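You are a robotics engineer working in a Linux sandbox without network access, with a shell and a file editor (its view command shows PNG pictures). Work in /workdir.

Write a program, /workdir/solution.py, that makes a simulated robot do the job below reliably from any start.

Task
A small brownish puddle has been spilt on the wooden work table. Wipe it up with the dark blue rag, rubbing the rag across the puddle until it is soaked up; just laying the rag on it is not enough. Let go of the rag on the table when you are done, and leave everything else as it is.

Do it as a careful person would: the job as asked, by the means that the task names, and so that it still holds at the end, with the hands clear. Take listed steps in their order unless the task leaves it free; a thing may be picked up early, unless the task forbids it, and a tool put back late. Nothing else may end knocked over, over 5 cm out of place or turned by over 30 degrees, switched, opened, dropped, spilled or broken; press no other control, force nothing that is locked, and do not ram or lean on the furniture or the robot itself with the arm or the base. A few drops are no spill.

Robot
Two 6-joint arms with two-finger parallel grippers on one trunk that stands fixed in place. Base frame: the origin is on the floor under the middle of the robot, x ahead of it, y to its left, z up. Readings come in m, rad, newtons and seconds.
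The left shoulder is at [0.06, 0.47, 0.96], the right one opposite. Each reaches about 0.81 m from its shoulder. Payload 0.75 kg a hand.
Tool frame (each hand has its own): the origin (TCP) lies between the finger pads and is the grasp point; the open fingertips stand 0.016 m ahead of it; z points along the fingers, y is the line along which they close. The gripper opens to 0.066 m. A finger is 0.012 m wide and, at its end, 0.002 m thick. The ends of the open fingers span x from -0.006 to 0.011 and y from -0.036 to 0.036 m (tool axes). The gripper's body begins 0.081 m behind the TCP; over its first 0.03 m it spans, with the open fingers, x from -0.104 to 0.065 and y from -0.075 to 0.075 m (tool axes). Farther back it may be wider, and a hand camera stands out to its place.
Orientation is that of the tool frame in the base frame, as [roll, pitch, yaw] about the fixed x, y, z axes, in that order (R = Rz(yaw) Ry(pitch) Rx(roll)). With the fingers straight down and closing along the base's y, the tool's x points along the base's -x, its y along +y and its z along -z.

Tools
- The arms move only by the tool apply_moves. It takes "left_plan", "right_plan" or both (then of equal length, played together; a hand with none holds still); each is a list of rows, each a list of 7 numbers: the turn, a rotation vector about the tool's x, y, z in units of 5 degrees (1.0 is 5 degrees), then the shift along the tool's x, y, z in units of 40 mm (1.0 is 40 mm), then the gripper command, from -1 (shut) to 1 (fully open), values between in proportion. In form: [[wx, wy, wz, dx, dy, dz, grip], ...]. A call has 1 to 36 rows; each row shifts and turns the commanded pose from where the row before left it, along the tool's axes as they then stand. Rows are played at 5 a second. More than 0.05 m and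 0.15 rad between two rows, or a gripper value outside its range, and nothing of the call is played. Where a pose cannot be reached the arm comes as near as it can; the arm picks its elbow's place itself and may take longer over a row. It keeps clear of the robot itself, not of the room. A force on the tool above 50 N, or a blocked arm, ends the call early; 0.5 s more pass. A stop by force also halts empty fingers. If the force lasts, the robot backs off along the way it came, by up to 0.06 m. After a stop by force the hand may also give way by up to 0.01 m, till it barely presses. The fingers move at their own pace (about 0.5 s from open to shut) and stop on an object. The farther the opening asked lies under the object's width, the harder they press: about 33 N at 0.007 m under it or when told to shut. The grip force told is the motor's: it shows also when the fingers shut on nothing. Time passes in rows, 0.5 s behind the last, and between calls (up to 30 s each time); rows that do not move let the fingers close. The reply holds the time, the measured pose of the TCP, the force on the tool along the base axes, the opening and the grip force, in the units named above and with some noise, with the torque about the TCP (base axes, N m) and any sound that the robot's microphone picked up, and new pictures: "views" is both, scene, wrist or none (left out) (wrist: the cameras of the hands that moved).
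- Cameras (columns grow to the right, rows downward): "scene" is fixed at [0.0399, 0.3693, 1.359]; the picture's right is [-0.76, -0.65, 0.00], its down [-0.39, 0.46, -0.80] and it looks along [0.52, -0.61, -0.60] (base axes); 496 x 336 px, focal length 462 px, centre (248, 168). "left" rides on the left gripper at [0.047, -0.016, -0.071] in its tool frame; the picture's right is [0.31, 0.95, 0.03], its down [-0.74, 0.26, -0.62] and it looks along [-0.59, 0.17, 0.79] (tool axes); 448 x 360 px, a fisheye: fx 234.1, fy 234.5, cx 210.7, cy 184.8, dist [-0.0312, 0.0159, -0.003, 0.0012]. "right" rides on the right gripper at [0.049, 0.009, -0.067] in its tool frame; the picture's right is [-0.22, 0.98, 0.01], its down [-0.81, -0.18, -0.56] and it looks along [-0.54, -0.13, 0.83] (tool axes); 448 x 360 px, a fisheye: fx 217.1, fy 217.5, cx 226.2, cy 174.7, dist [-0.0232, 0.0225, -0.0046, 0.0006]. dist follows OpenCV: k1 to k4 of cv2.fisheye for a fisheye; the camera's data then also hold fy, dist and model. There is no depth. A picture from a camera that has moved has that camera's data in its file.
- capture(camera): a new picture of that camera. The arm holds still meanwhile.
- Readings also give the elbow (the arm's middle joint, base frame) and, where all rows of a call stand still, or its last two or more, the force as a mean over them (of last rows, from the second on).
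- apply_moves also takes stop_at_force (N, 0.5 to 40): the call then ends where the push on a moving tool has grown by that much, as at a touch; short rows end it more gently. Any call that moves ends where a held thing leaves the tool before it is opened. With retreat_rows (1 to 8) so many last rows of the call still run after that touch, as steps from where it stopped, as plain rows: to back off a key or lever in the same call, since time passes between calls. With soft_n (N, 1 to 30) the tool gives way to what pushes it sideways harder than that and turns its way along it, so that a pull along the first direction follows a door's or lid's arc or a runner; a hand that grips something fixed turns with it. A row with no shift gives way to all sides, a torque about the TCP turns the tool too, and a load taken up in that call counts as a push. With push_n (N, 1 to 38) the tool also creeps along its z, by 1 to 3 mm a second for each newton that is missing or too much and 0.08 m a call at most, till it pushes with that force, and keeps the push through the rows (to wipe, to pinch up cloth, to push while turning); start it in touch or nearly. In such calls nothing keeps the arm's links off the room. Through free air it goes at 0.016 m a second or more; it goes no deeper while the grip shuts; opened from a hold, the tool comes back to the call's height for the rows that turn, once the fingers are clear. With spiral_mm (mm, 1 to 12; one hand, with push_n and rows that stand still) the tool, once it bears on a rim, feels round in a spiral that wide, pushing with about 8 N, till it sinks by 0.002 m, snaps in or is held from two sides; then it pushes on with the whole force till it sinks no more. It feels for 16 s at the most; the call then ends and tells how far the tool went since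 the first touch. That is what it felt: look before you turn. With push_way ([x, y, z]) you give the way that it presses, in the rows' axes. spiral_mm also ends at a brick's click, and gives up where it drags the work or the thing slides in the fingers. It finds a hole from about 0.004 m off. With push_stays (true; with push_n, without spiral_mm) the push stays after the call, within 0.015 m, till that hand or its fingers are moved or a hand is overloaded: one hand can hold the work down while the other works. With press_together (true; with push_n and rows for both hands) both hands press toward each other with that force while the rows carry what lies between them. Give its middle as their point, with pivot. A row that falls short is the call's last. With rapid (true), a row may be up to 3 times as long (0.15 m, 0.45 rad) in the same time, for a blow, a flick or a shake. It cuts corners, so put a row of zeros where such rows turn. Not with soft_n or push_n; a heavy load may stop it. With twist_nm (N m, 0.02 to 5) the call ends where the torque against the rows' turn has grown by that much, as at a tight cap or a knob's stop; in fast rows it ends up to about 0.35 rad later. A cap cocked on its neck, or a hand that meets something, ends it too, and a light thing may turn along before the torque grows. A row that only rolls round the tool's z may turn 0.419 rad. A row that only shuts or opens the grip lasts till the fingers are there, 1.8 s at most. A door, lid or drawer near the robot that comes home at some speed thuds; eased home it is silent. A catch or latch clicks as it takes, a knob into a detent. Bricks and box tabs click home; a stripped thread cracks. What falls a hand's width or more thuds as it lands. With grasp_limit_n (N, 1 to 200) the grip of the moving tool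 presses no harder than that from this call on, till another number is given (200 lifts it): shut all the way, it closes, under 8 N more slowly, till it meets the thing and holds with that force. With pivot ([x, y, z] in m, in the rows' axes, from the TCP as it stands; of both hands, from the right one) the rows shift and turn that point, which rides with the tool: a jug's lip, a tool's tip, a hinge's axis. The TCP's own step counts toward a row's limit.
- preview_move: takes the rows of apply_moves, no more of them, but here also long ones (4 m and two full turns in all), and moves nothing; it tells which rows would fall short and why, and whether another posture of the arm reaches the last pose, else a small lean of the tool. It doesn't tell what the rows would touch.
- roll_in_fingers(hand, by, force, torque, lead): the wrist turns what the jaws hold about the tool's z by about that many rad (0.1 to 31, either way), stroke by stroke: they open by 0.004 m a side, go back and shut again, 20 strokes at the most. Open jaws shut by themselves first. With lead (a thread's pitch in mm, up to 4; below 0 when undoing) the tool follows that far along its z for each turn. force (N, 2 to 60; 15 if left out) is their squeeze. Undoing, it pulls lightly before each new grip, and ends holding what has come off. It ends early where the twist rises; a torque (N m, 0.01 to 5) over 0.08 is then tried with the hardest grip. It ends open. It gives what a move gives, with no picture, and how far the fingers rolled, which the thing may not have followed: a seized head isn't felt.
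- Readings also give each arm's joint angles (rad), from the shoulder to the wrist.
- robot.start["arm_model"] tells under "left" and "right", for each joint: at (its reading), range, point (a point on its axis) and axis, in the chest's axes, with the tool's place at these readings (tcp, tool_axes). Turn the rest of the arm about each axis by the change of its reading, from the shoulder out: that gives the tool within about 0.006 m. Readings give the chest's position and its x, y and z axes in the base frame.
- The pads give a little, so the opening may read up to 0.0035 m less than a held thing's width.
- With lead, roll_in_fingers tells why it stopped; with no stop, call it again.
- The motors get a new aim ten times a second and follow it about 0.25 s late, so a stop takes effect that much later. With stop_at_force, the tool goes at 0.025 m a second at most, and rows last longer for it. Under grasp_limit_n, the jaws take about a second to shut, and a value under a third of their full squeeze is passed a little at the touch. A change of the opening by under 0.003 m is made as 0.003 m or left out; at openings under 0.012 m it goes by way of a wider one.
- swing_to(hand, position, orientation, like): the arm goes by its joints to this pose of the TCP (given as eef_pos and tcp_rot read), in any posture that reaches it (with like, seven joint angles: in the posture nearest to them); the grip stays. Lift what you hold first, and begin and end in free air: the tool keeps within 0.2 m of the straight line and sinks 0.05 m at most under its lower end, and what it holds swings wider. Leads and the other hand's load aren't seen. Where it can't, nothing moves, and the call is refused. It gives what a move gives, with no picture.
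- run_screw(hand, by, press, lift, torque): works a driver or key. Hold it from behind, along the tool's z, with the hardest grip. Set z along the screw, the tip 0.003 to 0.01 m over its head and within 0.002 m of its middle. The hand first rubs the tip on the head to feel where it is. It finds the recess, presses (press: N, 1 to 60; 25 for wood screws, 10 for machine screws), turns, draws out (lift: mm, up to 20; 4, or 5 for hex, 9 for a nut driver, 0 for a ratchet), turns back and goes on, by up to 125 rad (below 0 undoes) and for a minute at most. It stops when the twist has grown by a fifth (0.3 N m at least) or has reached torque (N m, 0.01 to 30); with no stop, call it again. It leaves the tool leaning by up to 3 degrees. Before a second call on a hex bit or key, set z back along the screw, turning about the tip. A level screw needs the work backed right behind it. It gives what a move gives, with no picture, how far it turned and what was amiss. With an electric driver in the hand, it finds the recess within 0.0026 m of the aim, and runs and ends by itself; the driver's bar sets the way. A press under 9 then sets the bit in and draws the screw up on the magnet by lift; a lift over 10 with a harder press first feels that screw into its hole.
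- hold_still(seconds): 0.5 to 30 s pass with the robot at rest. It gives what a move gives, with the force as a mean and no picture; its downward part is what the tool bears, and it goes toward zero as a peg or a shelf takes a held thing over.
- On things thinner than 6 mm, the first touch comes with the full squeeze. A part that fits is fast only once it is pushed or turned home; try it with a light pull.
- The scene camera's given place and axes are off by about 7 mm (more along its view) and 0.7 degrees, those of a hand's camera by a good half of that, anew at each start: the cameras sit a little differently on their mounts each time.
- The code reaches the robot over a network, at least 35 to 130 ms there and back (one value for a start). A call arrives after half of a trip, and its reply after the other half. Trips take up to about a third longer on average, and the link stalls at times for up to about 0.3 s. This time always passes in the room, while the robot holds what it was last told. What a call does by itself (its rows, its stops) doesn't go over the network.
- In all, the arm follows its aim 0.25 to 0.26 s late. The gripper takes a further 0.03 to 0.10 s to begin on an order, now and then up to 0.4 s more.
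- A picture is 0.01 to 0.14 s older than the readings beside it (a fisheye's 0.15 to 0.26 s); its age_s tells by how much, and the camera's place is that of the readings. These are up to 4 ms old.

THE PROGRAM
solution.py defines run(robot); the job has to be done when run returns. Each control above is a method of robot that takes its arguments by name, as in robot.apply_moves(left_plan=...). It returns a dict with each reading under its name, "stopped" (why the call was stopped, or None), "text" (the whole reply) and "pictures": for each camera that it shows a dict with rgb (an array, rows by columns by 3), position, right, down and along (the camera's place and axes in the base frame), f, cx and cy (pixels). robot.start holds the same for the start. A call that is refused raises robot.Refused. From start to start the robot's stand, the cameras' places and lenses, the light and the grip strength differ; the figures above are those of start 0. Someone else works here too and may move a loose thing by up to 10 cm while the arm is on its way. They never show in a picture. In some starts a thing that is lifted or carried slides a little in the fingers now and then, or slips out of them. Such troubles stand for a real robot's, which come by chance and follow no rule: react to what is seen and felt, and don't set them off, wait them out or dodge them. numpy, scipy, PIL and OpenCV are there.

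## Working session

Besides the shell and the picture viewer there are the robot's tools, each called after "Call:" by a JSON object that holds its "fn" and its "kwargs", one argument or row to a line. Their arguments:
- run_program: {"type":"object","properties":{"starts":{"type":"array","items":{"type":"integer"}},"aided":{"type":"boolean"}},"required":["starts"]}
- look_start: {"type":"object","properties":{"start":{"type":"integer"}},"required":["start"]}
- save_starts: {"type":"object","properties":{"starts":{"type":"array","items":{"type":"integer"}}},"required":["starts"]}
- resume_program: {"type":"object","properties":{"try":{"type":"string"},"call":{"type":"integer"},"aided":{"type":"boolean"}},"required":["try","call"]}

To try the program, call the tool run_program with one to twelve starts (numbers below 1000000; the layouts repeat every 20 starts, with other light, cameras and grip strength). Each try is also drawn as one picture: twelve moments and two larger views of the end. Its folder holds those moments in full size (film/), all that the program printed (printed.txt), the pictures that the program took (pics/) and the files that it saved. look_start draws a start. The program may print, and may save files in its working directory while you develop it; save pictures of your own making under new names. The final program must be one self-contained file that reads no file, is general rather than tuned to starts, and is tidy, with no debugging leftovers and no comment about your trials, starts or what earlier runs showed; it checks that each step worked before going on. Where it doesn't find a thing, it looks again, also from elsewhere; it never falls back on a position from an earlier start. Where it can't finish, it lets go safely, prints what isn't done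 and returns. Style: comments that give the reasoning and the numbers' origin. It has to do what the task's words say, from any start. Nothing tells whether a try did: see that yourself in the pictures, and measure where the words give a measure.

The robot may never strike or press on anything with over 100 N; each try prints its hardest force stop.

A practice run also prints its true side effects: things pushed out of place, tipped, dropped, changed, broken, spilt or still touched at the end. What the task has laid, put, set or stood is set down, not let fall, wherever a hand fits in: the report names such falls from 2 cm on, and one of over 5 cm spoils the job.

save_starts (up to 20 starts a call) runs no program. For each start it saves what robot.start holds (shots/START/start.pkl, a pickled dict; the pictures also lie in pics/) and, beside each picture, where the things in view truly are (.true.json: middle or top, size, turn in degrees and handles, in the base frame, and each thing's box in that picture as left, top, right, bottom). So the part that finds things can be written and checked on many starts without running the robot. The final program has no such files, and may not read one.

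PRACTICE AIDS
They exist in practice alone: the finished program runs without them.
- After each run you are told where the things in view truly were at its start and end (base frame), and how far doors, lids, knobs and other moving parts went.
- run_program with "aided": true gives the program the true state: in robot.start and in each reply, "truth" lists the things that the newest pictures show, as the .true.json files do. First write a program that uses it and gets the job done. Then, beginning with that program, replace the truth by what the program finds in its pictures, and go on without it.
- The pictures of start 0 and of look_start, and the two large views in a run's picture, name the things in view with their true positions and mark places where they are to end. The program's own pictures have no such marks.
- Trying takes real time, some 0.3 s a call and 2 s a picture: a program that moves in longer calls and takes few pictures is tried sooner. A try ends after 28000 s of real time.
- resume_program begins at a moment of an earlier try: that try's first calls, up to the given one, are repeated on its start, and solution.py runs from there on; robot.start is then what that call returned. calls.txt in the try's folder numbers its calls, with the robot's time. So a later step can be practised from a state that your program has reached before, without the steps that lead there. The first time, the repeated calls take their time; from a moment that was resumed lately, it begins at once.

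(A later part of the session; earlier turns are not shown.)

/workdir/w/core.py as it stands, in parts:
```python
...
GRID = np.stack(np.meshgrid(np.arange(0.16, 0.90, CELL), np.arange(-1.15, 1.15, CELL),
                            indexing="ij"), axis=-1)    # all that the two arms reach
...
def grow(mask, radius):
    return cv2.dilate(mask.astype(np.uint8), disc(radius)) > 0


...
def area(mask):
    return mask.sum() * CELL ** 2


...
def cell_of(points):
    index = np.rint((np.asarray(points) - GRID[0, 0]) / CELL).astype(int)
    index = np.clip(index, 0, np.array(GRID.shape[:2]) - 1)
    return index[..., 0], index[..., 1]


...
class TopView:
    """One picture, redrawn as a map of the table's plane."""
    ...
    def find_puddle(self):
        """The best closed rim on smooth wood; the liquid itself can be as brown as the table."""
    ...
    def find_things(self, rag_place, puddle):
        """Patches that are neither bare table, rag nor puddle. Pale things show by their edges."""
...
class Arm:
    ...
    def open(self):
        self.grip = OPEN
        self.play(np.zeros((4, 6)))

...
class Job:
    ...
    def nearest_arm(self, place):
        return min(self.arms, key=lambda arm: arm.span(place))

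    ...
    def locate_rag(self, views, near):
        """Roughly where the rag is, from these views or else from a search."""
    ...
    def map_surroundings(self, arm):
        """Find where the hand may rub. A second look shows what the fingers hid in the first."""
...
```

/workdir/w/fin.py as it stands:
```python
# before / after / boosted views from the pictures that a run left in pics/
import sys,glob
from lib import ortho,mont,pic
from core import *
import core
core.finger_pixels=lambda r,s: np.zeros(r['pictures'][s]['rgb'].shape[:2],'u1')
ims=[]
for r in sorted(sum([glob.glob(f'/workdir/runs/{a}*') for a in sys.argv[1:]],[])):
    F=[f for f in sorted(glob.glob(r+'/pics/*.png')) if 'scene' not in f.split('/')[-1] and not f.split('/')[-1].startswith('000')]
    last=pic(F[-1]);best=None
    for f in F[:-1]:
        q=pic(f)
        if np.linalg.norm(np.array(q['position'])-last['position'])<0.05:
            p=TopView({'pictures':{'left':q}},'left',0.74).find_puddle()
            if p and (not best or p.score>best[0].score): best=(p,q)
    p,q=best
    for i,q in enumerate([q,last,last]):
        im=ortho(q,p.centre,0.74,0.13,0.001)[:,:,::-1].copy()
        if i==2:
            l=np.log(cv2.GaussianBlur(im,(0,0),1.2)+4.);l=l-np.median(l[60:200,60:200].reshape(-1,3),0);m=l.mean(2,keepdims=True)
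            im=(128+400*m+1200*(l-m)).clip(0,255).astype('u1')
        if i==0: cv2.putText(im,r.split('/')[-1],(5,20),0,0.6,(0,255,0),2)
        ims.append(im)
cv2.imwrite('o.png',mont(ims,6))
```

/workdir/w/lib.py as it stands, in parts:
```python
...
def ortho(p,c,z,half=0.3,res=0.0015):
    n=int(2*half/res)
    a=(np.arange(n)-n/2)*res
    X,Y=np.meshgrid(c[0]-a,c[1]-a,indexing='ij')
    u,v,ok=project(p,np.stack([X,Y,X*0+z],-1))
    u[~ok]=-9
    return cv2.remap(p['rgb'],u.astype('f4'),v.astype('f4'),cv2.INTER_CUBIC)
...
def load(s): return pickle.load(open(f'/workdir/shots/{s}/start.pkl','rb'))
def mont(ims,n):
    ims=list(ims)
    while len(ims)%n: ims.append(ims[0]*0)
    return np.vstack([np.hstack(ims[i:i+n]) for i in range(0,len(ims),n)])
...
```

Call:
{"fn": "run_program", "kwargs": {
  "starts": [229,61,234,68]
}}

```text
start 229: the program ran to its end; ended at 93 s after 30 calls; force stops 0; side effects: none; picture: runs/017_start229/film.png
truly, at the start (base frame, m): dark blue rag middle [0.447, -0.042, 0.738], its own corners [[0.352, 0.008, 0.734], [0.397, 0.029, 0.735], [0.542, -0.037, 0.734], [0.513, 0.006, 0.734]], 55% lying open; wooden craft stick middle [0.608, 0.236, 0.789], turned -131.0 degrees; white paper serviette middle [0.459, 0.371, 0.733], its own corners [[0.387, 0.395, 0.732], [0.395, 0.402, 0.732], [0.519, 0.416, 0.733], [0.509, 0.422, 0.732]], 53% lying open; wooden craft stick middle [0.633, 0.286, 0.791], turned 145.0 degrees; wooden craft stick middle [0.623, 0.316, 0.793], turned -141.0 degrees; probe thermometer middle [0.629, 0.085, 0.738], turned 90.0 degrees; wooden craft stick middle [0.658, 0.236, 0.793], turned -134.0 degrees; purple wax bowl middle [0.635, 0.267, 0.761], turned -18.0 degrees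; scale unit key middle [0.402, 0.452, 0.754], slid to -0.0 (shut 0.0, open 0.001); teal gas lighter middle [0.661, 0.15, 0.737], turned -94.0 degrees; probe sheath middle [0.633, 0.025, 0.738], turned 94.0 degrees; scale tare key middle [0.4, 0.472, 0.754], slid to -0.0 (shut 0.0, open 0.001); copper tin lid middle [0.671, 0.071, 0.739], turned -88.0 degrees; wick sticker middle [0.582, 0.4, 0.732], turned -92.0 degrees; scale power key middle [0.397, 0.491, 0.754], slid to -0.0 (shut 0.0, open 0.001); waxy gold tin middle [0.632, -0.062, 0.752], turned -65.0 degrees
truly, at the end (base frame, m): dark blue rag middle [0.479, -0.016, 0.741], its own corners [[0.421, 0.036, 0.734], [0.435, 0.036, 0.763], [0.566, 0.011, 0.734], [0.503, 0.053, 0.734]], 46% lying open; wooden craft stick middle [0.608, 0.236, 0.789], turned -131.0 degrees; probe thermometer middle [0.629, 0.085, 0.738], turned 90.0 degrees; white paper serviette middle [0.459, 0.371, 0.733], its own corners [[0.387, 0.395, 0.732], [0.395, 0.402, 0.732], [0.519, 0.416, 0.733], [0.509, 0.422, 0.732]], 53% lying open; wooden craft stick middle [0.658, 0.236, 0.793], turned -134.0 degrees; wooden craft stick middle [0.633, 0.286, 0.791], turned 145.0 degrees; probe sheath middle [0.633, 0.025, 0.738], turned 94.0 degrees; wooden craft stick middle [0.623, 0.316, 0.793], turned -141.0 degrees; purple wax bowl middle [0.635, 0.267, 0.761], turned -18.0 degrees; teal gas lighter middle [0.661, 0.15, 0.737], turned -94.0 degrees; copper tin lid middle [0.671, 0.071, 0.739], turned -88.0 degrees; waxy gold tin middle [0.632, -0.062, 0.752], turned -65.0 degrees; scale unit key middle [0.402, 0.452, 0.754], slid to -0.0 (shut 0.0, open 0.001); gold tin lid middle [0.711, 0.012, 0.771], turned -88.0 degrees; scale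 tare key middle [0.4, 0.472, 0.754], slid to -0.0 (shut 0.0, open 0.001); wick sticker middle [0.582, 0.4, 0.732], turned -92.0 degrees
truly, parts that move: scale unit key slides from 0 (shut) to 1 (open) mm: -0 at the start, -0 to -0 on the way, -0 at the end; scale tare key slides from 0 (shut) to 1 (open) mm: -0 at the start, -0 to -0 on the way, -0 at the end; scale power key slides from 0 (shut) to 1 (open) mm: -0 at the start, -0 to -0 on the way, -0 at the end; lighter button slides from 0 (shut) to 4 (open) mm: -0 at the start, -0 to -0 on the way, -0 at the end; thermometer unit key slides from 0 (shut) to 1 (open) mm: -0 at the start, -0 to -0 on the way, -0 at the end; thermometer power key slides from 0 (shut) to 1 (open) mm: -0 at the start, -0 to -0 on the way, -0 at the end

start 61: the program ran to its end; ended at 91 s after 31 calls; force stops 0; side effects: none; picture: runs/017_start61/film.png
truly, at the start (base frame, m): dark blue rag middle [0.46, -0.132, 0.748], its own corners [[0.374, -0.068, 0.744], [0.421, -0.054, 0.745], [0.555, -0.14, 0.744], [0.533, -0.093, 0.744]], 55% lying open; waxy gold tin middle [0.612, -0.107, 0.762], turned -136.0 degrees; gold tin lid middle [0.733, -0.134, 0.781], turned -80.0 degrees; shut gold tin middle [0.733, -0.134, 0.763], turned -80.0 degrees; copper tin lid middle [0.699, -0.051, 0.749], turned -97.0 degrees; white paper serviette middle [0.531, 0.276, 0.743], its own corners [[0.464, 0.309, 0.742], [0.472, 0.316, 0.742], [0.597, 0.312, 0.743], [0.589, 0.318, 0.742]], 53% lying open; wooden craft stick middle [0.66, 0.121, 0.799], turned -139.0 degrees; probe thermometer middle [0.659, -0.032, 0.748], turned 82.0 degrees; steel melting mug middle [0.818, -0.206, 0.787], turned -113.0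 degrees; black tin middle [0.767, -0.057, 0.759], turned -97.0 degrees; wooden craft stick middle [0.691, 0.167, 0.801], turned 137.0 degrees; wooden craft stick middle [0.686, 0.198, 0.803], turned -149.0 degrees; teal gas lighter middle [0.7, 0.028, 0.747], turned -103.0 degrees; wooden craft stick middle [0.709, 0.114, 0.803], turned -143.0 degrees; purple wax bowl middle [0.691, 0.147, 0.771], turned -27.0 degrees; wick sticker middle [0.657, 0.247, 0.742], turned -126.0 degrees
truly, at the end (base frame, m): dark blue rag middle [0.452, -0.132, 0.75], its own corners [[0.392, -0.06, 0.744], [0.413, -0.061, 0.771], [0.544, -0.135, 0.744], [0.523, -0.095, 0.744]], 52% lying open; wooden craft stick middle [0.66, 0.121, 0.799], turned -139.0 degrees; probe thermometer middle [0.659, -0.032, 0.748], turned 82.0 degrees; waxy gold tin middle [0.612, -0.107, 0.762], turned -136.0 degrees; white paper serviette middle [0.531, 0.276, 0.743], its own corners [[0.464, 0.309, 0.742], [0.472, 0.316, 0.742], [0.597, 0.312, 0.743], [0.589, 0.318, 0.742]], 53% lying open; wooden craft stick middle [0.691, 0.167, 0.801], turned 137.0 degrees; wooden craft stick middle [0.686, 0.198, 0.803], turned -149.0 degrees; purple wax bowl middle [0.691, 0.147, 0.771], turned -27.0 degrees; probe sheath middle [0.654, -0.092, 0.748], turned 86.0 degrees; teal gas lighter middle [0.7, 0.028, 0.747], turned -103.0 degrees; copper tin lid middle [0.699, -0.051, 0.749], turned -97.0 degrees; scale unit key middle [0.487, 0.363, 0.764], slid to -0.0 (shut 0.0, open 0.001); wick sticker middle [0.657, 0.247, 0.742], turned -126.0 degrees; scale tare key middle [0.487, 0.383, 0.764], slid to -0.0 (shut 0.0, open 0.001); gold tin lid middle [0.733, -0.134, 0.781], turned -80.0 degrees; black tin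 lid middle [0.764, 0.03, 0.747], turned -97.0 degrees
truly, parts that move: scale unit key slides from 0 (shut) to 1 (open) mm: -0 at the start, -0 to -0 on the way, -0 at the end; scale tare key slides from 0 (shut) to 1 (open) mm: -0 at the start, -0 to -0 on the way, -0 at the end; scale power key slides from 0 (shut) to 1 (open) mm: -0 at the start, -0 to -0 on the way, -0 at the end; thermometer unit key slides from 0 (shut) to 1 (open) mm: -0 at the start, -0 to -0 on the way, -0 at the end; thermometer power key slides from 0 (shut) to 1 (open) mm: -0 at the start, -0 to -0 on the way, -0 at the end

start 234: the program ran to its end; ended at 92 s after 28 calls; force stops 0; side effects: none; picture: runs/017_start234/film.png
truly, at the start (base frame, m): dark blue rag middle [0.601, -0.745, 0.755], its own corners [[0.506, -0.695, 0.751], [0.55, -0.674, 0.752], [0.696, -0.739, 0.751], [0.667, -0.696, 0.751]], 55% lying open; crumpled tissue middle [0.563, 0.094, 0.761]; white paper serviette middle [0.61, -0.332, 0.75], its own corners [[0.538, -0.309, 0.748], [0.545, -0.301, 0.749], [0.669, -0.286, 0.749], [0.66, -0.281, 0.749]], 53% lying open
truly, at the end (base frame, m): dark blue rag middle [0.586, -0.72, 0.755], its own corners [[0.504, -0.661, 0.751], [0.548, -0.655, 0.755], [0.674, -0.71, 0.751], [0.642, -0.668, 0.751]], 53% lying open; wooden craft stick middle [0.76, -0.465, 0.806], turned -130.0 degrees; wick sticker middle [0.644, -0.396, 0.749], turned -147.0 degrees; probe thermometer middle [0.782, -0.617, 0.755], turned 90.0 degrees; wooden craft stick middle [0.81, -0.465, 0.809], turned -134.0 degrees; wooden craft stick middle [0.784, -0.415, 0.808], turned 146.0 degrees; white paper serviette middle [0.61, -0.332, 0.75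], its own corners [[0.538, -0.309, 0.748], [0.545, -0.301, 0.749], [0.669, -0.286, 0.749], [0.66, -0.281, 0.749]], 53% lying open; wooden craft stick middle [0.775, -0.385, 0.81], turned -141.0 degrees; purple wax bowl middle [0.787, -0.434, 0.777], turned -18.0 degrees; teal gas lighter middle [0.814, -0.552, 0.753], turned -94.0 degrees; probe sheath middle [0.786, -0.676, 0.755], turned 95.0 degrees; copper tin lid middle [0.824, -0.63, 0.756], turned -88.0 degrees; waxy gold tin middle [0.774, -0.758, 0.768], turned -101.0 degrees; scale unit key middle [0.552, -0.252, 0.77], slid to -0.0 (shut 0.0, open 0.001); gold tin lid middle [0.865, -0.689, 0.788], turned -88.0 degrees; black tin lid middle [0.877, -0.539, 0.754], turned -88.0 degrees
truly, parts that move: scale unit key slides from 0 (shut) to 1 (open) mm: -0 at the start, -0 to -0 on the way, -0 at the end; scale tare key slides from 0 (shut) to 1 (open) mm: -0 at the start, -0 to -0 on the way, -0 at the end; scale power key slides from 0 (shut) to 1 (open) mm: -0 at the start, -0 to -0 on the way, -0 at the end; thermometer power key slides from 0 (shut) to 1 (open) mm: -0 at the start, -0 to -0 on the way, -0 at the end

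start 68: the program ran to its end; ended at 88 s after 30 calls; force stops 0; side effects: none; picture: runs/017_start68/film.png
truly, at the start (base frame, m): dark blue rag middle [0.475, -0.101, 0.74], its own corners [[0.383, -0.045, 0.736], [0.429, -0.026, 0.737], [0.57, -0.101, 0.736], [0.544, -0.056, 0.736]], 55% lying open; white paper serviette middle [0.51, 0.311, 0.735], its own corners [[0.44, 0.339, 0.733], [0.448, 0.346, 0.734], [0.572, 0.354, 0.734], [0.563, 0.359, 0.734]], 53% lying open; wick sticker middle [0.559, 0.233, 0.734], turned -94.0 degrees; scale unit key middle [0.458, 0.395, 0.755], slid to -0.0 (shut 0.0, open 0.001); wooden craft stick middle [0.652, 0.169, 0.791], turned -134.0 degrees; scale tare key middle [0.456, 0.415, 0.755], slid to -0.0 (shut 0.0, open 0.001); scale power key middle [0.455, 0.435, 0.755], slid to -0.0 (shut 0.0, open 0.001); wooden craft stick middle [0.671, 0.248, 0.795], turned -144.0 degrees; wooden craft stick middle [0.679, 0.217, 0.793], turned 142.0 degrees; purple wax bowl middle [0.68, 0.198, 0.762], turned -22.0 degrees; wooden craft stick middle [0.701, 0.166, 0.794], turned -138.0 degrees; waxy gold tin middle [0.668, -0.144, 0.753], turned -88.0 degrees; probe thermometer middle [0.664, 0.016, 0.74], turned 87.0 degrees; white kitchen scale middle [0.532, 0.456, 0.75], turned -86.0 degrees; probe sheath middle [0.664, -0.044, 0.74], turned 91.0 degrees; teal gas lighter middle [0.7, 0.079, 0.738], turned -98.0 degrees
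truly, at the end (base frame, m): dark blue rag middle [0.479, -0.082, 0.743], its own corners [[0.46, -0.006, 0.739], [0.437, -0.022, 0.763], [0.562, -0.074, 0.736], [0.528, -0.036, 0.736]], 42% lying open; wooden craft stick middle [0.652, 0.169, 0.791], turned -134.0 degrees; wick sticker middle [0.559, 0.233, 0.734], turned -94.0 degrees; probe thermometer middle [0.664, 0.016, 0.74], turned 87.0 degrees; wooden craft stick middle [0.701, 0.166, 0.794], turned -138.0 degrees; wooden craft stick middle [0.679, 0.217, 0.793], turned 142.0 degrees; wooden craft stick middle [0.671, 0.248, 0.795], turned -144.0 degrees; purple wax bowl middle [0.68, 0.198, 0.762], turned -22.0 degrees; white paper serviette middle [0.51, 0.311, 0.735], its own corners [[0.44, 0.339, 0.733], [0.448, 0.346, 0.734], [0.572, 0.354, 0.734], [0.563, 0.359, 0.734]], 53% lying open; probe sheath middle [0.664, -0.044, 0.74], turned 91.0 degrees; teal gas lighter middle [0.7, 0.079, 0.738], turned -98.0 degrees; copper tin lid middle [0.705, 0.001, 0.741], turned -92.0 degrees; gold tin lid middle [0.742, -0.061, 0.773], turned -92.0 degrees; waxy gold tin middle [0.668, -0.144, 0.753], turned -88.0 degrees; scale unit key middle [0.458, 0.395, 0.755], slid to -0.0 (shut 0.0, open 0.001); black tin lid middle [0.764, 0.087, 0.739], turned -92.0 degrees
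truly, parts that move: scale unit key slides from 0 (shut) to 1 (open) mm: -0 at the start, -0 to -0 on the way, -0 at the end; scale tare key slides from 0 (shut) to 1 (open) mm: -0 at the start, -0 to -0 on the way, -0 at the end; scale power key slides from 0 (shut) to 1 (open) mm: -0 at the start, -0 to -0 on the way, -0 at the end; thermometer unit key slides from 0 (shut) to 1 (open) mm: -0 at the start, -0 to -0 on the way, -0 at the end; thermometer power key slides from 0 (shut) to 1 (open) mm: -0 at the start, -0 to -0 on the way, -0 at the end; lighter button slides from 0 (shut) to 4 (open) mm: -0 at the start, -0 to -0 on the way, -0 at the end
```

```bash
cd /workdir/w; python3 fin.py 017; grep -h -E "wet_spots|rag_shift|find_rag -> (None|S\((left|right))" ../runs/017*/log.txt | tr '\n' ';' | cut -c1-1800; cat weak.py; cat hard.py
```

```text
  find_rag -> S(left 0.54 [ 0.44  -0.038] 147);  find_rag -> S(right 0.53 [ 0.438 -0.043] 123);  find_rag -> S(left 0.89 [ 0.44  -0.038] 160);  rag_shift -> [[ 0.002 -0.002] 0.9830361];  find_rag -> S(left 0.61 [ 0.483 -0.018] 130);  wet_spots -> mask 0.0cm2 ;  find_rag -> None;  find_rag -> None;  find_rag -> S(right 1.00 [ 0.597 -0.755] 197);  rag_shift -> [[0.008 0.004] 0.92495793];  find_rag -> S(right 0.90 [ 0.58 -0.73] 163);  wet_spots -> mask 0.0cm2 ;  find_rag -> S(left 0.41 [ 0.434 -0.149] 110);  find_rag -> S(right 0.53 [ 0.476 -0.135] 139);  find_rag -> S(left 1.00 [ 0.468 -0.155] 202);  rag_shift -> [[ 0.02  -0.016] 0.85634166];  find_rag -> S(left 0.91 [ 0.463 -0.158] 171);  wet_spots -> mask 0.0cm2 ;  find_rag -> S(left 0.43 [ 0.465 -0.118] 144);  find_rag -> S(right 0.42 [ 0.451 -0.095] 105);  find_rag -> S(left 0.93 [ 0.482 -0.118] 188);  rag_shift -> [[ 0.014 -0.008] 0.89778364];  find_rag -> S(left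 0.75 [ 0.496 -0.107] 137);  wet_spots -> mask 0.0cm2 ;

# ---- development: a deliberately poor first round, to test the wet check
_rub=Job.rub
def _weak(self,arm,wet):
    if not hasattr(self,'_n'):
        self._n=1; c=self.puddle_centre()
        arm.slide([c],RUB_PUSH,self.lean_for(arm,[c+[0.03,-0.03]]))
        arm.slide([c+[0,0.03],c-[0,0.03],c+[0,0.03],c-[0,0.03]],RUB_PUSH)
    else: _rub(self,arm,wet)
Job.rub=_weak

# ---- development: exercise the recovery paths
MAX_LEAN=np.radians(20)
_loc=Job.locate_rag
def _off(self,views,near):
    p=_loc(self,views,near)
    return p+[0.03,-0.095] if len(views)==3 else p
Job.locate_rag=_off
_sl=Arm.slide
_cnt=[0]
def _slip(self,places,force,lean=None):
    if force==RUB_PUSH:
        _cnt[0]+=1
        if _cnt[0]==2:
            self.open(); self.move_to(self.position+[0,0,0.05]); self.grip=SHUT; self.play(np.zeros((4,6)))
    return _sl(self,places,force,lean)
Arm.slide=_slip
```

View /workdir/w/o.png

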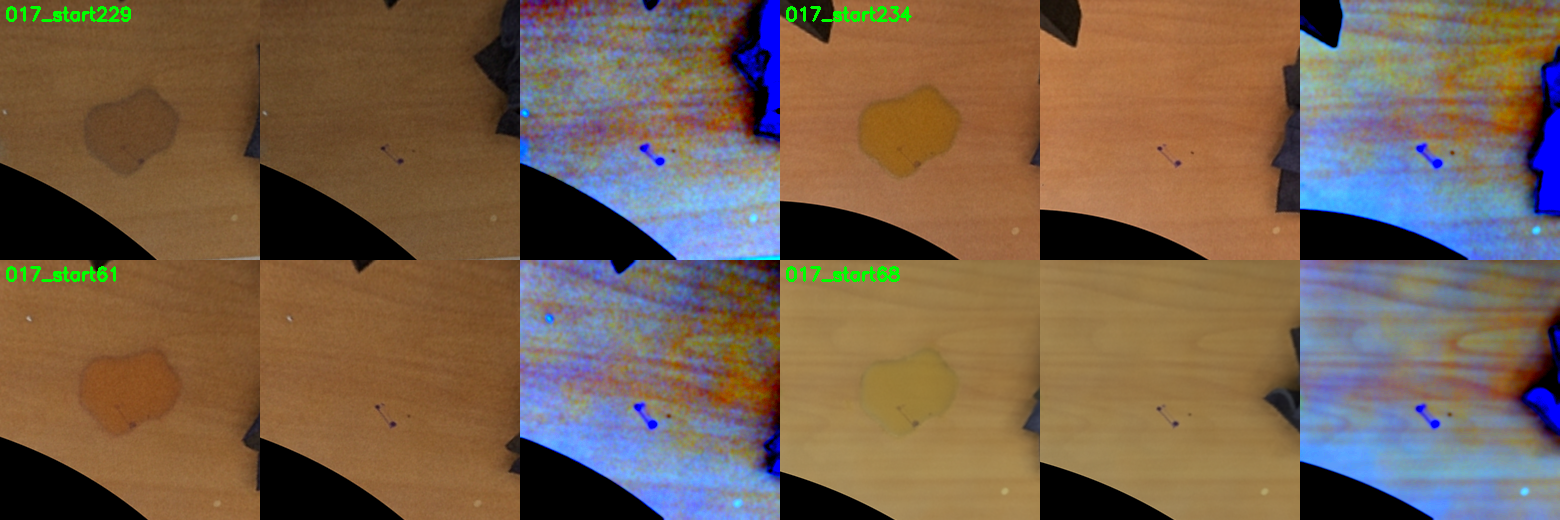

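```bash
cd /workdir/w; cat > blind.py <<'E'

# ---- development: the hand cameras never find the rag
_fr=TopView.find_rag
TopView.find_rag=lambda self: _fr(self) if self.camera=='scene' else None
E
cat core.py blind.py tail.py > ../solution.py; python3 -c "import ast;ast.parse(open('../solution.py').read())"
```

```text
(no output)
```

Call:
{"fn": "run_program", "kwargs": {
  "starts": [130,143]
}}

```text
start 130: the program ran to its end; ended at 199 s after 83 calls; force stops 0; side effects: none; picture: runs/018_start130/film.png
truly, at the start (base frame, m): dark blue rag middle [0.46, -0.069, 0.752], its own corners [[0.364, -0.02, 0.747], [0.409, 0.002, 0.748], [0.555, -0.062, 0.747], [0.525, -0.019, 0.747]], 55% lying open; waxy gold tin middle [0.601, -0.082, 0.765], turned -119.0 degrees; white paper serviette middle [0.463, 0.345, 0.747], its own corners [[0.391, 0.367, 0.745], [0.398, 0.375, 0.745], [0.522, 0.391, 0.746], [0.512, 0.396, 0.746]], 53% lying open; wooden craft stick middle [0.615, 0.213, 0.803], turned -129.0 degrees; scale unit key middle [0.404, 0.424, 0.767], slid to -0.0 (shut 0.0, open 0.001); scale tare key middle [0.401, 0.444, 0.767], slid to -0.0 (shut 0.0, open 0.001); wick sticker middle [0.56, 0.299, 0.745], turned -74.0 degrees; probe sheath middle [0.644, 0.003, 0.752], turned 96.0 degrees; wooden craft stick middle [0.629, 0.294, 0.806], turned -140.0 degrees; wooden craft stick middle [0.639, 0.264, 0.804], turned 147.0 degrees; scale power key middle [0.398, 0.464, 0.767], slid to -0.0 (shut 0.0, open 0.001); wooden craft stick middle [0.665, 0.214, 0.806], turned -133.0 degrees; purple wax bowl middle [0.642, 0.245, 0.774], turned -17.0 degrees; probe thermometer middle [0.639, 0.062, 0.752], turned 91.0 degrees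; gold tin lid middle [0.723, -0.009, 0.784], turned -87.0 degrees; shut gold tin middle [0.723, -0.009, 0.767], turned -87.0 degrees
truly, at the end (base frame, m): dark blue rag middle [0.536, -0.05, 0.755], its own corners [[0.464, -0.032, 0.747], [0.515, -0.034, 0.763], [0.552, 0.024, 0.747], [0.51, 0.008, 0.747]], 38% lying open; wooden craft stick middle [0.615, 0.213, 0.803], turned -129.0 degrees; probe thermometer middle [0.639, 0.062, 0.752], turned 91.0 degrees; probe sheath middle [0.644, 0.003, 0.752], turned 96.0 degrees; waxy gold tin middle [0.605, -0.086, 0.765], turned -118.0 degrees; wooden craft stick middle [0.665, 0.214, 0.806], turned -133.0 degrees; wooden craft stick middle [0.639, 0.264, 0.804], turned 147.0 degrees; white paper serviette middle [0.463, 0.345, 0.747], its own corners [[0.391, 0.367, 0.745], [0.398, 0.375, 0.745], [0.522, 0.391, 0.746], [0.512, 0.396, 0.746]], 53% lying open; wick sticker middle [0.56, 0.299, 0.745], turned -74.0 degrees; purple wax bowl middle [0.642, 0.245, 0.774], turned -17.0 degrees; teal gas lighter middle [0.67, 0.128, 0.75], turned -93.0 degrees; wooden craft stick middle [0.629, 0.294, 0.806], turned -140.0 degrees; copper tin lid middle [0.682, 0.05, 0.753], turned -87.0 degrees; gold tin lid middle [0.723, -0.009, 0.784], turned -87.0 degrees; scale unit key middle [0.404, 0.424, 0.767], slid to -0.0 (shut 0.0, open 0.001); shut gold tin middle [0.723, -0.009, 0.767], turned -87.0 degrees
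truly, parts that move: scale unit key slides from 0 (shut) to 1 (open) mm: -0 at the start, -0 to -0 on the way, -0 at the end; scale tare key slides from 0 (shut) to 1 (open) mm: -0 at the start, -0 to -0 on the way, -0 at the end; scale power key slides from 0 (shut) to 1 (open) mm: -0 at the start, -0 to -0 on the way, -0 at the end; lighter button slides from 0 (shut) to 4 (open) mm: -0 at the start, -0 to -0 on the way, -0 at the end; thermometer unit key slides from 0 (shut) to 1 (open) mm: -0 at the start, -0 to -0 on the way, -0 at the end; thermometer power key slides from 0 (shut) to 1 (open) mm: -0 at the start, -0 to -0 on the way, -0 at the end

start 143: the program ran to its end; ended at 104 s after 41 calls; force stops 0; side effects: none; picture: runs/018_start143/film.png
truly, at the start (base frame, m): dark blue rag middle [0.482, -0.828, 0.756], its own corners [[0.395, -0.766, 0.751], [0.442, -0.751, 0.752], [0.578, -0.835, 0.751], [0.554, -0.788, 0.751]], 55% lying open; scale unit key middle [0.502, -0.332, 0.771], slid to -0.0 (shut 0.0, open 0.001); scale tare key middle [0.502, -0.312, 0.771], slid to -0.0 (shut 0.0, open 0.001); scale power key middle [0.502, -0.292, 0.771], slid to -0.0 (shut 0.0, open 0.001); crumpled tissue middle [0.559, 0.009, 0.761]; white paper serviette middle [0.548, -0.42, 0.751], its own corners [[0.48, -0.387, 0.749], [0.488, -0.38, 0.749], [0.613, -0.382, 0.75], [0.604, -0.376, 0.75]], 53% lying open; white kitchen scale middle [0.58, -0.277, 0.766], turned -90.0 degrees
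truly, at the end (base frame, m): dark blue rag middle [0.453, -0.815, 0.757], its own corners [[0.416, -0.715, 0.751], [0.463, -0.745, 0.757], [0.52, -0.844, 0.751], [0.523, -0.795, 0.751]], 50% lying open; wooden craft stick middle [0.678, -0.572, 0.807], turned -138.0 degrees; probe thermometer middle [0.679, -0.725, 0.756], turned 83.0 degrees; wooden craft stick middle [0.728, -0.579, 0.81], turned -142.0 degrees; wooden craft stick middle [0.709, -0.526, 0.808], turned 138.0 degrees; wooden craft stick middle [0.704, -0.495, 0.81], turned -149.0 degrees; purple wax bowl middle [0.709, -0.545, 0.778], turned -26.0 degrees; white paper serviette middle [0.548, -0.42, 0.751], its own corners [[0.48, -0.387, 0.749], [0.488, -0.38, 0.749], [0.613, -0.382, 0.75], [0.604, -0.376, 0.75]], 53% lying open; teal gas lighter middle [0.72, -0.665, 0.754], turned -102.0 degrees; probe sheath middle [0.675, -0.785, 0.756], turned 87.0 degrees; crumpled tissue middle [0.559, 0.009, 0.761]; copper tin lid middle [0.719, -0.744, 0.757], turned -96.0 degrees; scale unit key middle [0.502, -0.332, 0.771], slid to -0.0 (shut 0.0, open 0.001); gold tin lid middle [0.752, -0.808, 0.788], turned -96.0 degrees; black tin lid middle [0.784, -0.662, 0.755], turned -96.0 degrees; scale power key middle [0.502, -0.292, 0.771], slid to -0.0 (shut 0.0, open 0.001)
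truly, parts that move: scale unit key slides from 0 (shut) to 1 (open) mm: -0 at the start, -0 to -0 on the way, -0 at the end; scale tare key slides from 0 (shut) to 1 (open) mm: -0 at the start, -0 to -0 on the way, -0 at the end; scale power key slides from 0 (shut) to 1 (open) mm: -0 at the start, -0 to -0 on the way, -0 at the end; lighter button slides from 0 (shut) to 4 (open) mm: -0 at the start, -0 to -0 on the way, -0 at the end; thermometer power key slides from 0 (shut) to 1 (open) mm: -0 at the start, -0 to -0 on the way, -0 at the end
```

```bash
cd /workdir/w; grep -v -E "push(4|7)" ../runs/018_start130/log.txt | grep -E "^  |PIC" | cut -c1-130; echo; grep -E "^  " ../runs/018_start143/log.txt | cut -c1-130; python3 fin.py 018
```

```text
  find_rag -> S(scene 0.80 [ 0.463 -0.051] 174)
  find_rag -> None
  find_rag -> None
  locate_rag -> [ 0.463 -0.051]
  find_puddle -> S(scene 0.78 [0.431 0.128] 58)
  find_puddle -> S(left 0.89 [0.346 0.678] 54)
  find_puddle -> S(right 0.61 [ 0.869 -0.059] 61)
l t8.6 n2 pushNone [0.391, 0.1122, 0.9434] [-3.141, 0.002, 2.323] F[-14.5, 15.3, -2.3] w0.0659   PIC1
  find_puddle -> S(left 0.85 [0.431 0.092] 56)
l t11.1 n2 pushNone [0.396, 0.0751, 0.9414] [3.141, 0.0, 2.274] F[-15.7, 19.1, -5.4] w0.0659   PIC2
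  find_puddle -> S(left 0.96 [0.427 0.092] 54)
  locate_puddle -> [S(left 0.96 [0.427 0.092] 54)]
l t14.3 n2 pushNone [0.4782, 0.1077, 0.9384] [-3.142, -0.002, 2.419] F[-24.3, 20.4, -6.9] w0.0659   PIC3
l t17.6 n2 pushNone [0.3698, 0.0077, 0.938] [3.142, 0.007, 2.164] F[-17.7, 27.1, -6.5] w0.0659   PIC4
  find_rag -> None
  find_rag -> S(scene 0.78 [ 0.463 -0.051] 172)
  pinch_place -> [ 0.456 -0.042]
l t21.2 n2 pushNone [0.4556, -0.0425, 0.8149] [3.141, 0.335, 2.227] F[6.8, -9.2, 4.4] w0.0659   PIC6
  rag_shift -> [[-0.006 -0.032] 0.78404886]
  take_rag -> True
  rub -> None
  free_place -> [ 0.528 -0.048]
l t88.7 n2 pushNone [0.4044, 0.0404, 0.9556] [-3.141, 0.017, 2.248] F[13.4, -17.5, -0.6] w0.0659   PIC7
  find_rag -> None
  find_rag -> S(scene 0.29 [ 0.517 -0.041] 88)
l t91.0 n2 pushNone [0.3884, 0.0742, 0.955] [3.14, 0.005, 2.269] F[15.6, -20.8, 3.3] w0.0659   PIC9
  wet_spots -> mask 2.6cm2 [0.411 0.142]
l t94.4 n2 pushNone [0.3992, 0.0353, 0.9502] [-3.141, -0.002, 2.23] F[-6.3, 8.2, 1.1] w0.0659   PIC10
  find_rag -> None
  find_rag -> S(scene 0.30 [ 0.516 -0.041] 88)
  pinch_place -> [ 0.492 -0.036]
l t97.9 n2 pushNone [0.4869, -0.0354, 0.8229] [3.138, 0.423, 2.271] F[-19.8, 24.1, 3.0] w0.0659   PIC12
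  rag_shift -> [[ 0.006 -0.028] 0.87386805]
  take_rag -> True
  rub -> None
  free_place -> [ 0.528 -0.048]
l t141.3 n2 pushNone [0.4053, 0.0412, 0.9537] [3.138, 0.012, 2.255] F[5.3, -7.0, -7.4] w0.0659   PIC13
  find_rag -> None
  find_rag -> S(scene 0.30 [ 0.545 -0.014] 90)
l t143.6 n2 pushNone [0.3875, 0.074, 0.9552] [3.14, 0.007, 2.266] F[17.9, -22.3, 2.8] w0.0659   PIC15
  wet_spots -> mask 7.4cm2 [0.4  0.14]
l t147.0 n2 pushNone [0.422, 0.0558, 0.9503] [-3.138, -0.004, 2.286] F[-14.9, 17.7, -3.4] w0.0659   PIC16
  find_rag -> None
  find_rag -> S(scene 0.32 [ 0.545 -0.014] 91)
  pinch_place -> [ 0.536 -0.008]
l t150.8 n2 pushNone [0.534, -0.0084, 0.8219] [3.14, 0.48, 2.354] F[-16.5, 16.4, 2.8] w0.0659   PIC18
  rag_shift -> [[ 0.004 -0.02 ] 0.9022335]
  take_rag -> True
  rub -> None
  free_place -> [ 0.528 -0.048]
l t197.0 n2 pushNone [0.4073, 0.0435, 0.9519] [3.14, 0.005, 2.252] F[-0.6, 1.9, -8.2] w0.0659   PIC19
  find_rag -> None
  find_rag -> S(scene 0.38 [ 0.533 -0.04 ] 99)
l t199.4 n2 pushNone [0.3872, 0.0728, 0.9579] [3.14, 0.008, 2.257] F[17.5, -23.1, 3.0] w0.0659   PIC21
  wet_spots -> mask 0.8cm2 [0.403 0.151]

  find_rag -> S(scene 0.85 [ 0.524 -0.82 ] 184)
  find_rag -> None
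  find_rag -> None
  locate_rag -> [ 0.524 -0.82 ]
  find_puddle -> S(scene 0.81 [ 0.523 -0.631] 72)
  find_puddle -> S(left 0.64 [0.83  0.662] 44)
  find_puddle -> S(right 0.62 [ 0.844 -0.497] 48)
  find_puddle -> S(right 0.95 [ 0.49  -0.657] 62)
  find_puddle -> S(right 1.09 [ 0.49  -0.656] 61)
  locate_puddle -> [S(right 1.09 [ 0.49  -0.656] 61) S(scene 0.81 [ 0.523 -0.631] 72)]
  find_rag -> None
  find_rag -> S(scene 0.88 [ 0.523 -0.82 ] 183)
  pinch_place -> [ 0.516 -0.814]
  rag_shift -> [[-0.04  -0.016] 0.98949283]
  find_rag -> None
  find_rag -> S(scene 0.86 [ 0.523 -0.82 ] 184)
  pinch_place -> [ 0.516 -0.814]
  rag_shift -> [[-0.04  -0.018] 0.9897541]
  take_rag -> True
  rub -> None
  free_place -> [ 0.48  -0.822]
  find_rag -> None
  find_rag -> S(scene 0.58 [ 0.486 -0.81 ] 149)
  wet_spots -> mask 0.0cm2 
```

View /workdir/w/o.png

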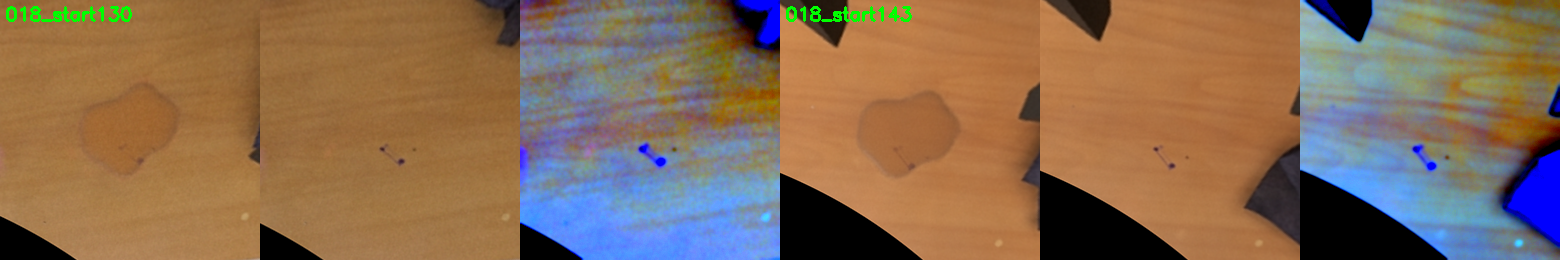

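```bash
cd /workdir/w; cat > r130.py <<'E'
import pickle
from core import *
from lib import ortho,mont
r='/workdir/runs/018_start130'
K=pickle.load(open(r+'/keep.pkl','rb'));M=np.load(r+'/maps.npz');c=M['centre'];print(c,M['pc'],M['z'])
ims=[];bo=[]
for i in (2,9,15,21):
    im=ortho(K[i]['pictures']['left'],c,0.74,0.18,0.001)[:,:,::-1].copy()
    l=np.log(cv2.GaussianBlur(im,(0,0),1.2)+4.);l=l-np.median(l[110:250,110:250].reshape(-1,3),0);m=l.mean(2,keepdims=True)
    bo.append((128+400*m+1200*(l-m)).clip(0,255).astype('u1'))
    if i==2:
        for cc in cv2.findContours(M['room'].astype('u1'),cv2.RETR_LIST,cv2.CHAIN_APPROX_NONE)[0]:
            P=GRID[cc[:,0,1],cc[:,0,0]];q=((c-P)/0.001+180).astype('i4')[:,::-1]
            cv2.polylines(im,[q.copy()],True,(0,255,0),1)
    ims.append(im)
cv2.imwrite('o.png',mont(ims+bo,4))
E
python3 r130.py; grep push4 ../runs/018_start130/log.txt | cut -c1-120
```

```text
[0.42654532 0.09192336] [0.42301855 0.09248301] 0.7519
l t34.2 n12 push4.0 [0.4256, 0.0849, 0.7675] [-3.138, 0.075, 2.223] F[12.8, -18.4, 8.0] w0.0083   
l t40.6 n29 push4.0 [0.4338, 0.0639, 0.7666] [3.129, 0.042, 2.243] F[18.4, -11.0, 11.0] w0.0079   
l t47.4 n31 push4.0 [0.4282, 0.1246, 0.7669] [3.133, 0.051, 2.241] F[18.5, -11.7, 8.4] w0.0079   
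l t52.2 n21 push4.0 [0.4043, 0.0871, 0.7669] [3.129, 0.052, 2.238] F[18.8, -12.2, 8.7] w0.0079   
l t57.2 n22 push4.0 [0.4001, 0.0493, 0.7669] [3.128, 0.056, 2.239] F[18.5, -14.4, 10.2] w0.0079   
l t64.2 n32 push4.0 [0.4292, 0.1268, 0.7669] [3.136, 0.068, 2.23] F[18.0, -15.4, 9.8] w0.0079   
l t69.5 n24 push4.0 [0.3969, 0.1243, 0.7666] [3.134, 0.05, 2.236] F[-9.7, 15.9, 13.9] w0.0079   
l t75.9 n29 push4.0 [0.4091, 0.0762, 0.7667] [-3.135, 0.049, 2.22] F[9.1, -19.8, 8.3] w0.0083   
l t111.3 n16 push4.0 [0.4159, 0.1207, 0.7664] [-3.138, 0.044, 2.276] F[12.2, -15.9, 7.8] w0.0076   
l t116.1 n21 push4.0 [0.4264, 0.1417, 0.7661] [-3.138, 0.018, 2.271] F[-15.8, 8.9, 10.7] w0.0068   
l t120.3 n18 push4.0 [0.4349, 0.1363, 0.7656] [3.133, 0.021, 2.283] F[18.8, -10.3, 7.9] w0.0068   
l t125.1 n21 push4.0 [0.4282, 0.1259, 0.7656] [-3.136, 0.028, 2.265] F[7.3, -14.1, 8.7] w0.0068   
l t129.1 n17 push4.0 [0.4119, 0.1334, 0.7659] [-3.138, 0.019, 2.271] F[-15.5, 9.0, 11.8] w0.0068   
l t166.5 n17 push4.0 [0.4044, 0.1196, 0.7687] [3.138, 0.043, 2.358] F[14.3, -14.2, 6.8] w0.0119   
l t171.1 n20 push4.0 [0.3889, 0.1261, 0.7682] [-3.138, 0.018, 2.356] F[-15.1, 10.4, 12.4] w0.0115   
l t176.1 n22 push4.0 [0.4278, 0.129, 0.7678] [3.131, 0.021, 2.363] F[18.2, -12.0, 8.3] w0.0119   
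l t181.0 n22 push4.0 [0.4194, 0.1205, 0.7679] [-3.135, 0.028, 2.351] F[1.7, -11.9, 9.4] w0.0115   
l t184.7 n15 push4.0 [0.402, 0.131, 0.7687] [-3.138, 0.017, 2.356] F[-14.3, 9.3, 9.4] w0.0115   
```

View /workdir/w/o.png

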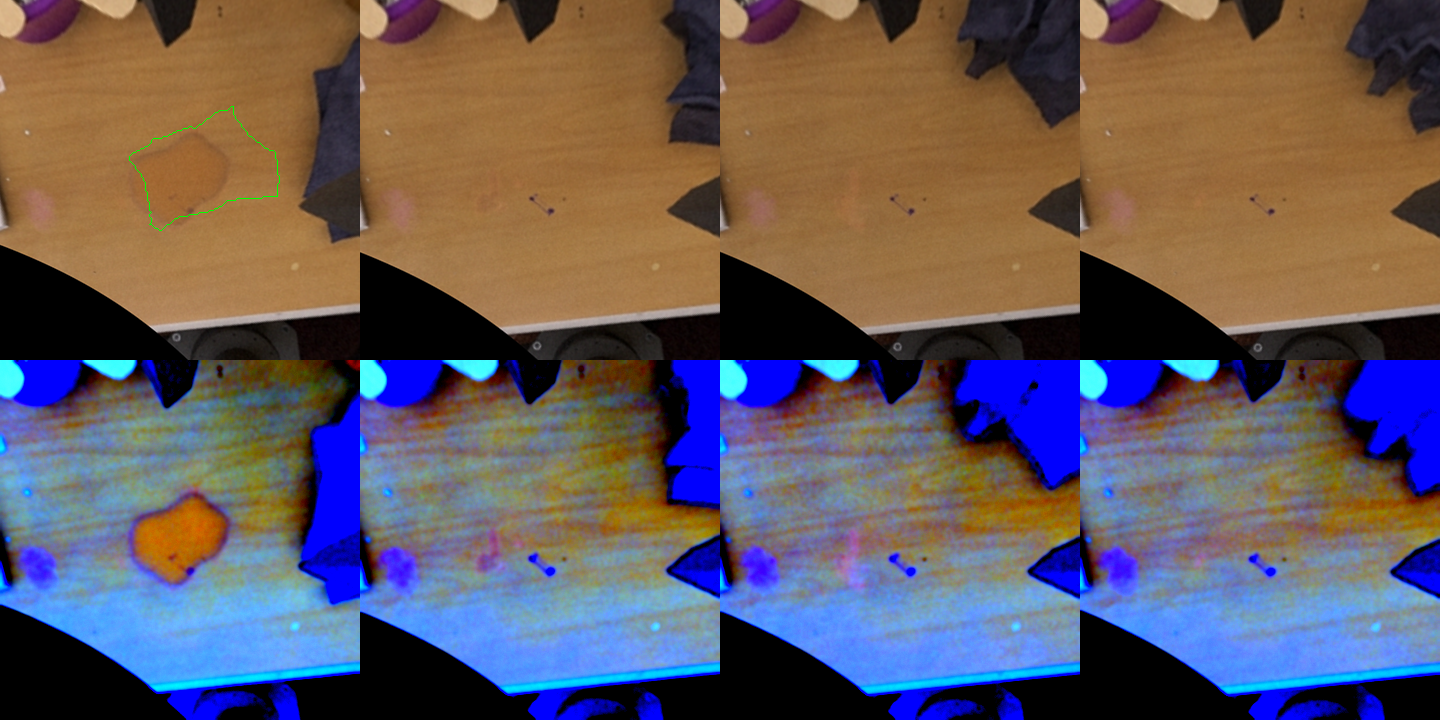

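```bash
cd /workdir/w; cat > th.py <<'E'
import pickle,sys,glob
from core import *
from lib import mont
ims=[]
for a in sys.argv[1:]:
  for r in sorted(glob.glob('/workdir/runs/'+a)):
    K=pickle.load(open(r+'/keep.pkl','rb'));c=np.load(r+'/maps.npz')['centre']
    class Rb: start=K[0]
    j=Job(Rb);j.rag_home=j.rag_place=j.locate_rag([TopView(K[0],k,0.74) for k in ('scene','left','right')],None)
    best=None
    for i in range(1,4):
        h=list(K[i]['pictures'])[0];p=TopView(K[i],h,0.74).find_puddle()
        if p and (best is None or np.linalg.norm(p.centre-c)<best[0]-0.002): best=(np.linalg.norm(p.centre-c),i,h,p)
    _,i,h,p=best
    j.sightings=[p];v2=TopView(K[i+1],h,0.74);j.look_at=lambda a,b:v2
    j.map_surroundings(j.nearest_arm(p.centre));room=np.linalg.norm(j.nearest_room+p.centre-GRID,axis=-1)<1e-6
    print(r[-12:],round(room[p.mask].mean(),2),round(room[grow(p.mask,0.012)].mean(),2))
    for v in (p.view,v2):
        im=((np.exp(v.colour)-4).clip(0,255)*(0.4+0.6*v.seen[...,None])).astype('u1')[:,:,::-1].copy()
        for t in v.find_things(j.rag_place,p): im[t]=im[t]//2+np.array((0,0,127) if area(t)>0.003 else (127,0,0),'u1')
        cv2.drawContours(im,cv2.findContours(room.astype('u1'),cv2.RETR_LIST,cv2.CHAIN_APPROX_NONE)[0],-1,(0,255,0),1)
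        x,y=cell_of(c);im=np.pad(im,((130,130),(130,130),(0,0)))[x:x+260,y:y+260][::-1,::-1]
        im=cv2.resize(im,(390,390));cv2.putText(im,r[-8:],(5,20),0,0.6,(0,255,0),2);ims.append(im)
cv2.imwrite('o.png',mont(ims,4))
E
python3 th.py 018_start130 012_start113 012_start109 012_start48 010_start106 016_start235
```

```text
018_start130 0.93 0.82
012_start113 0.9 0.72
012_start109 0.91 0.82
/012_start48 0.91 0.82
010_start106 0.93 0.82
016_start235 0.96 0.87
```

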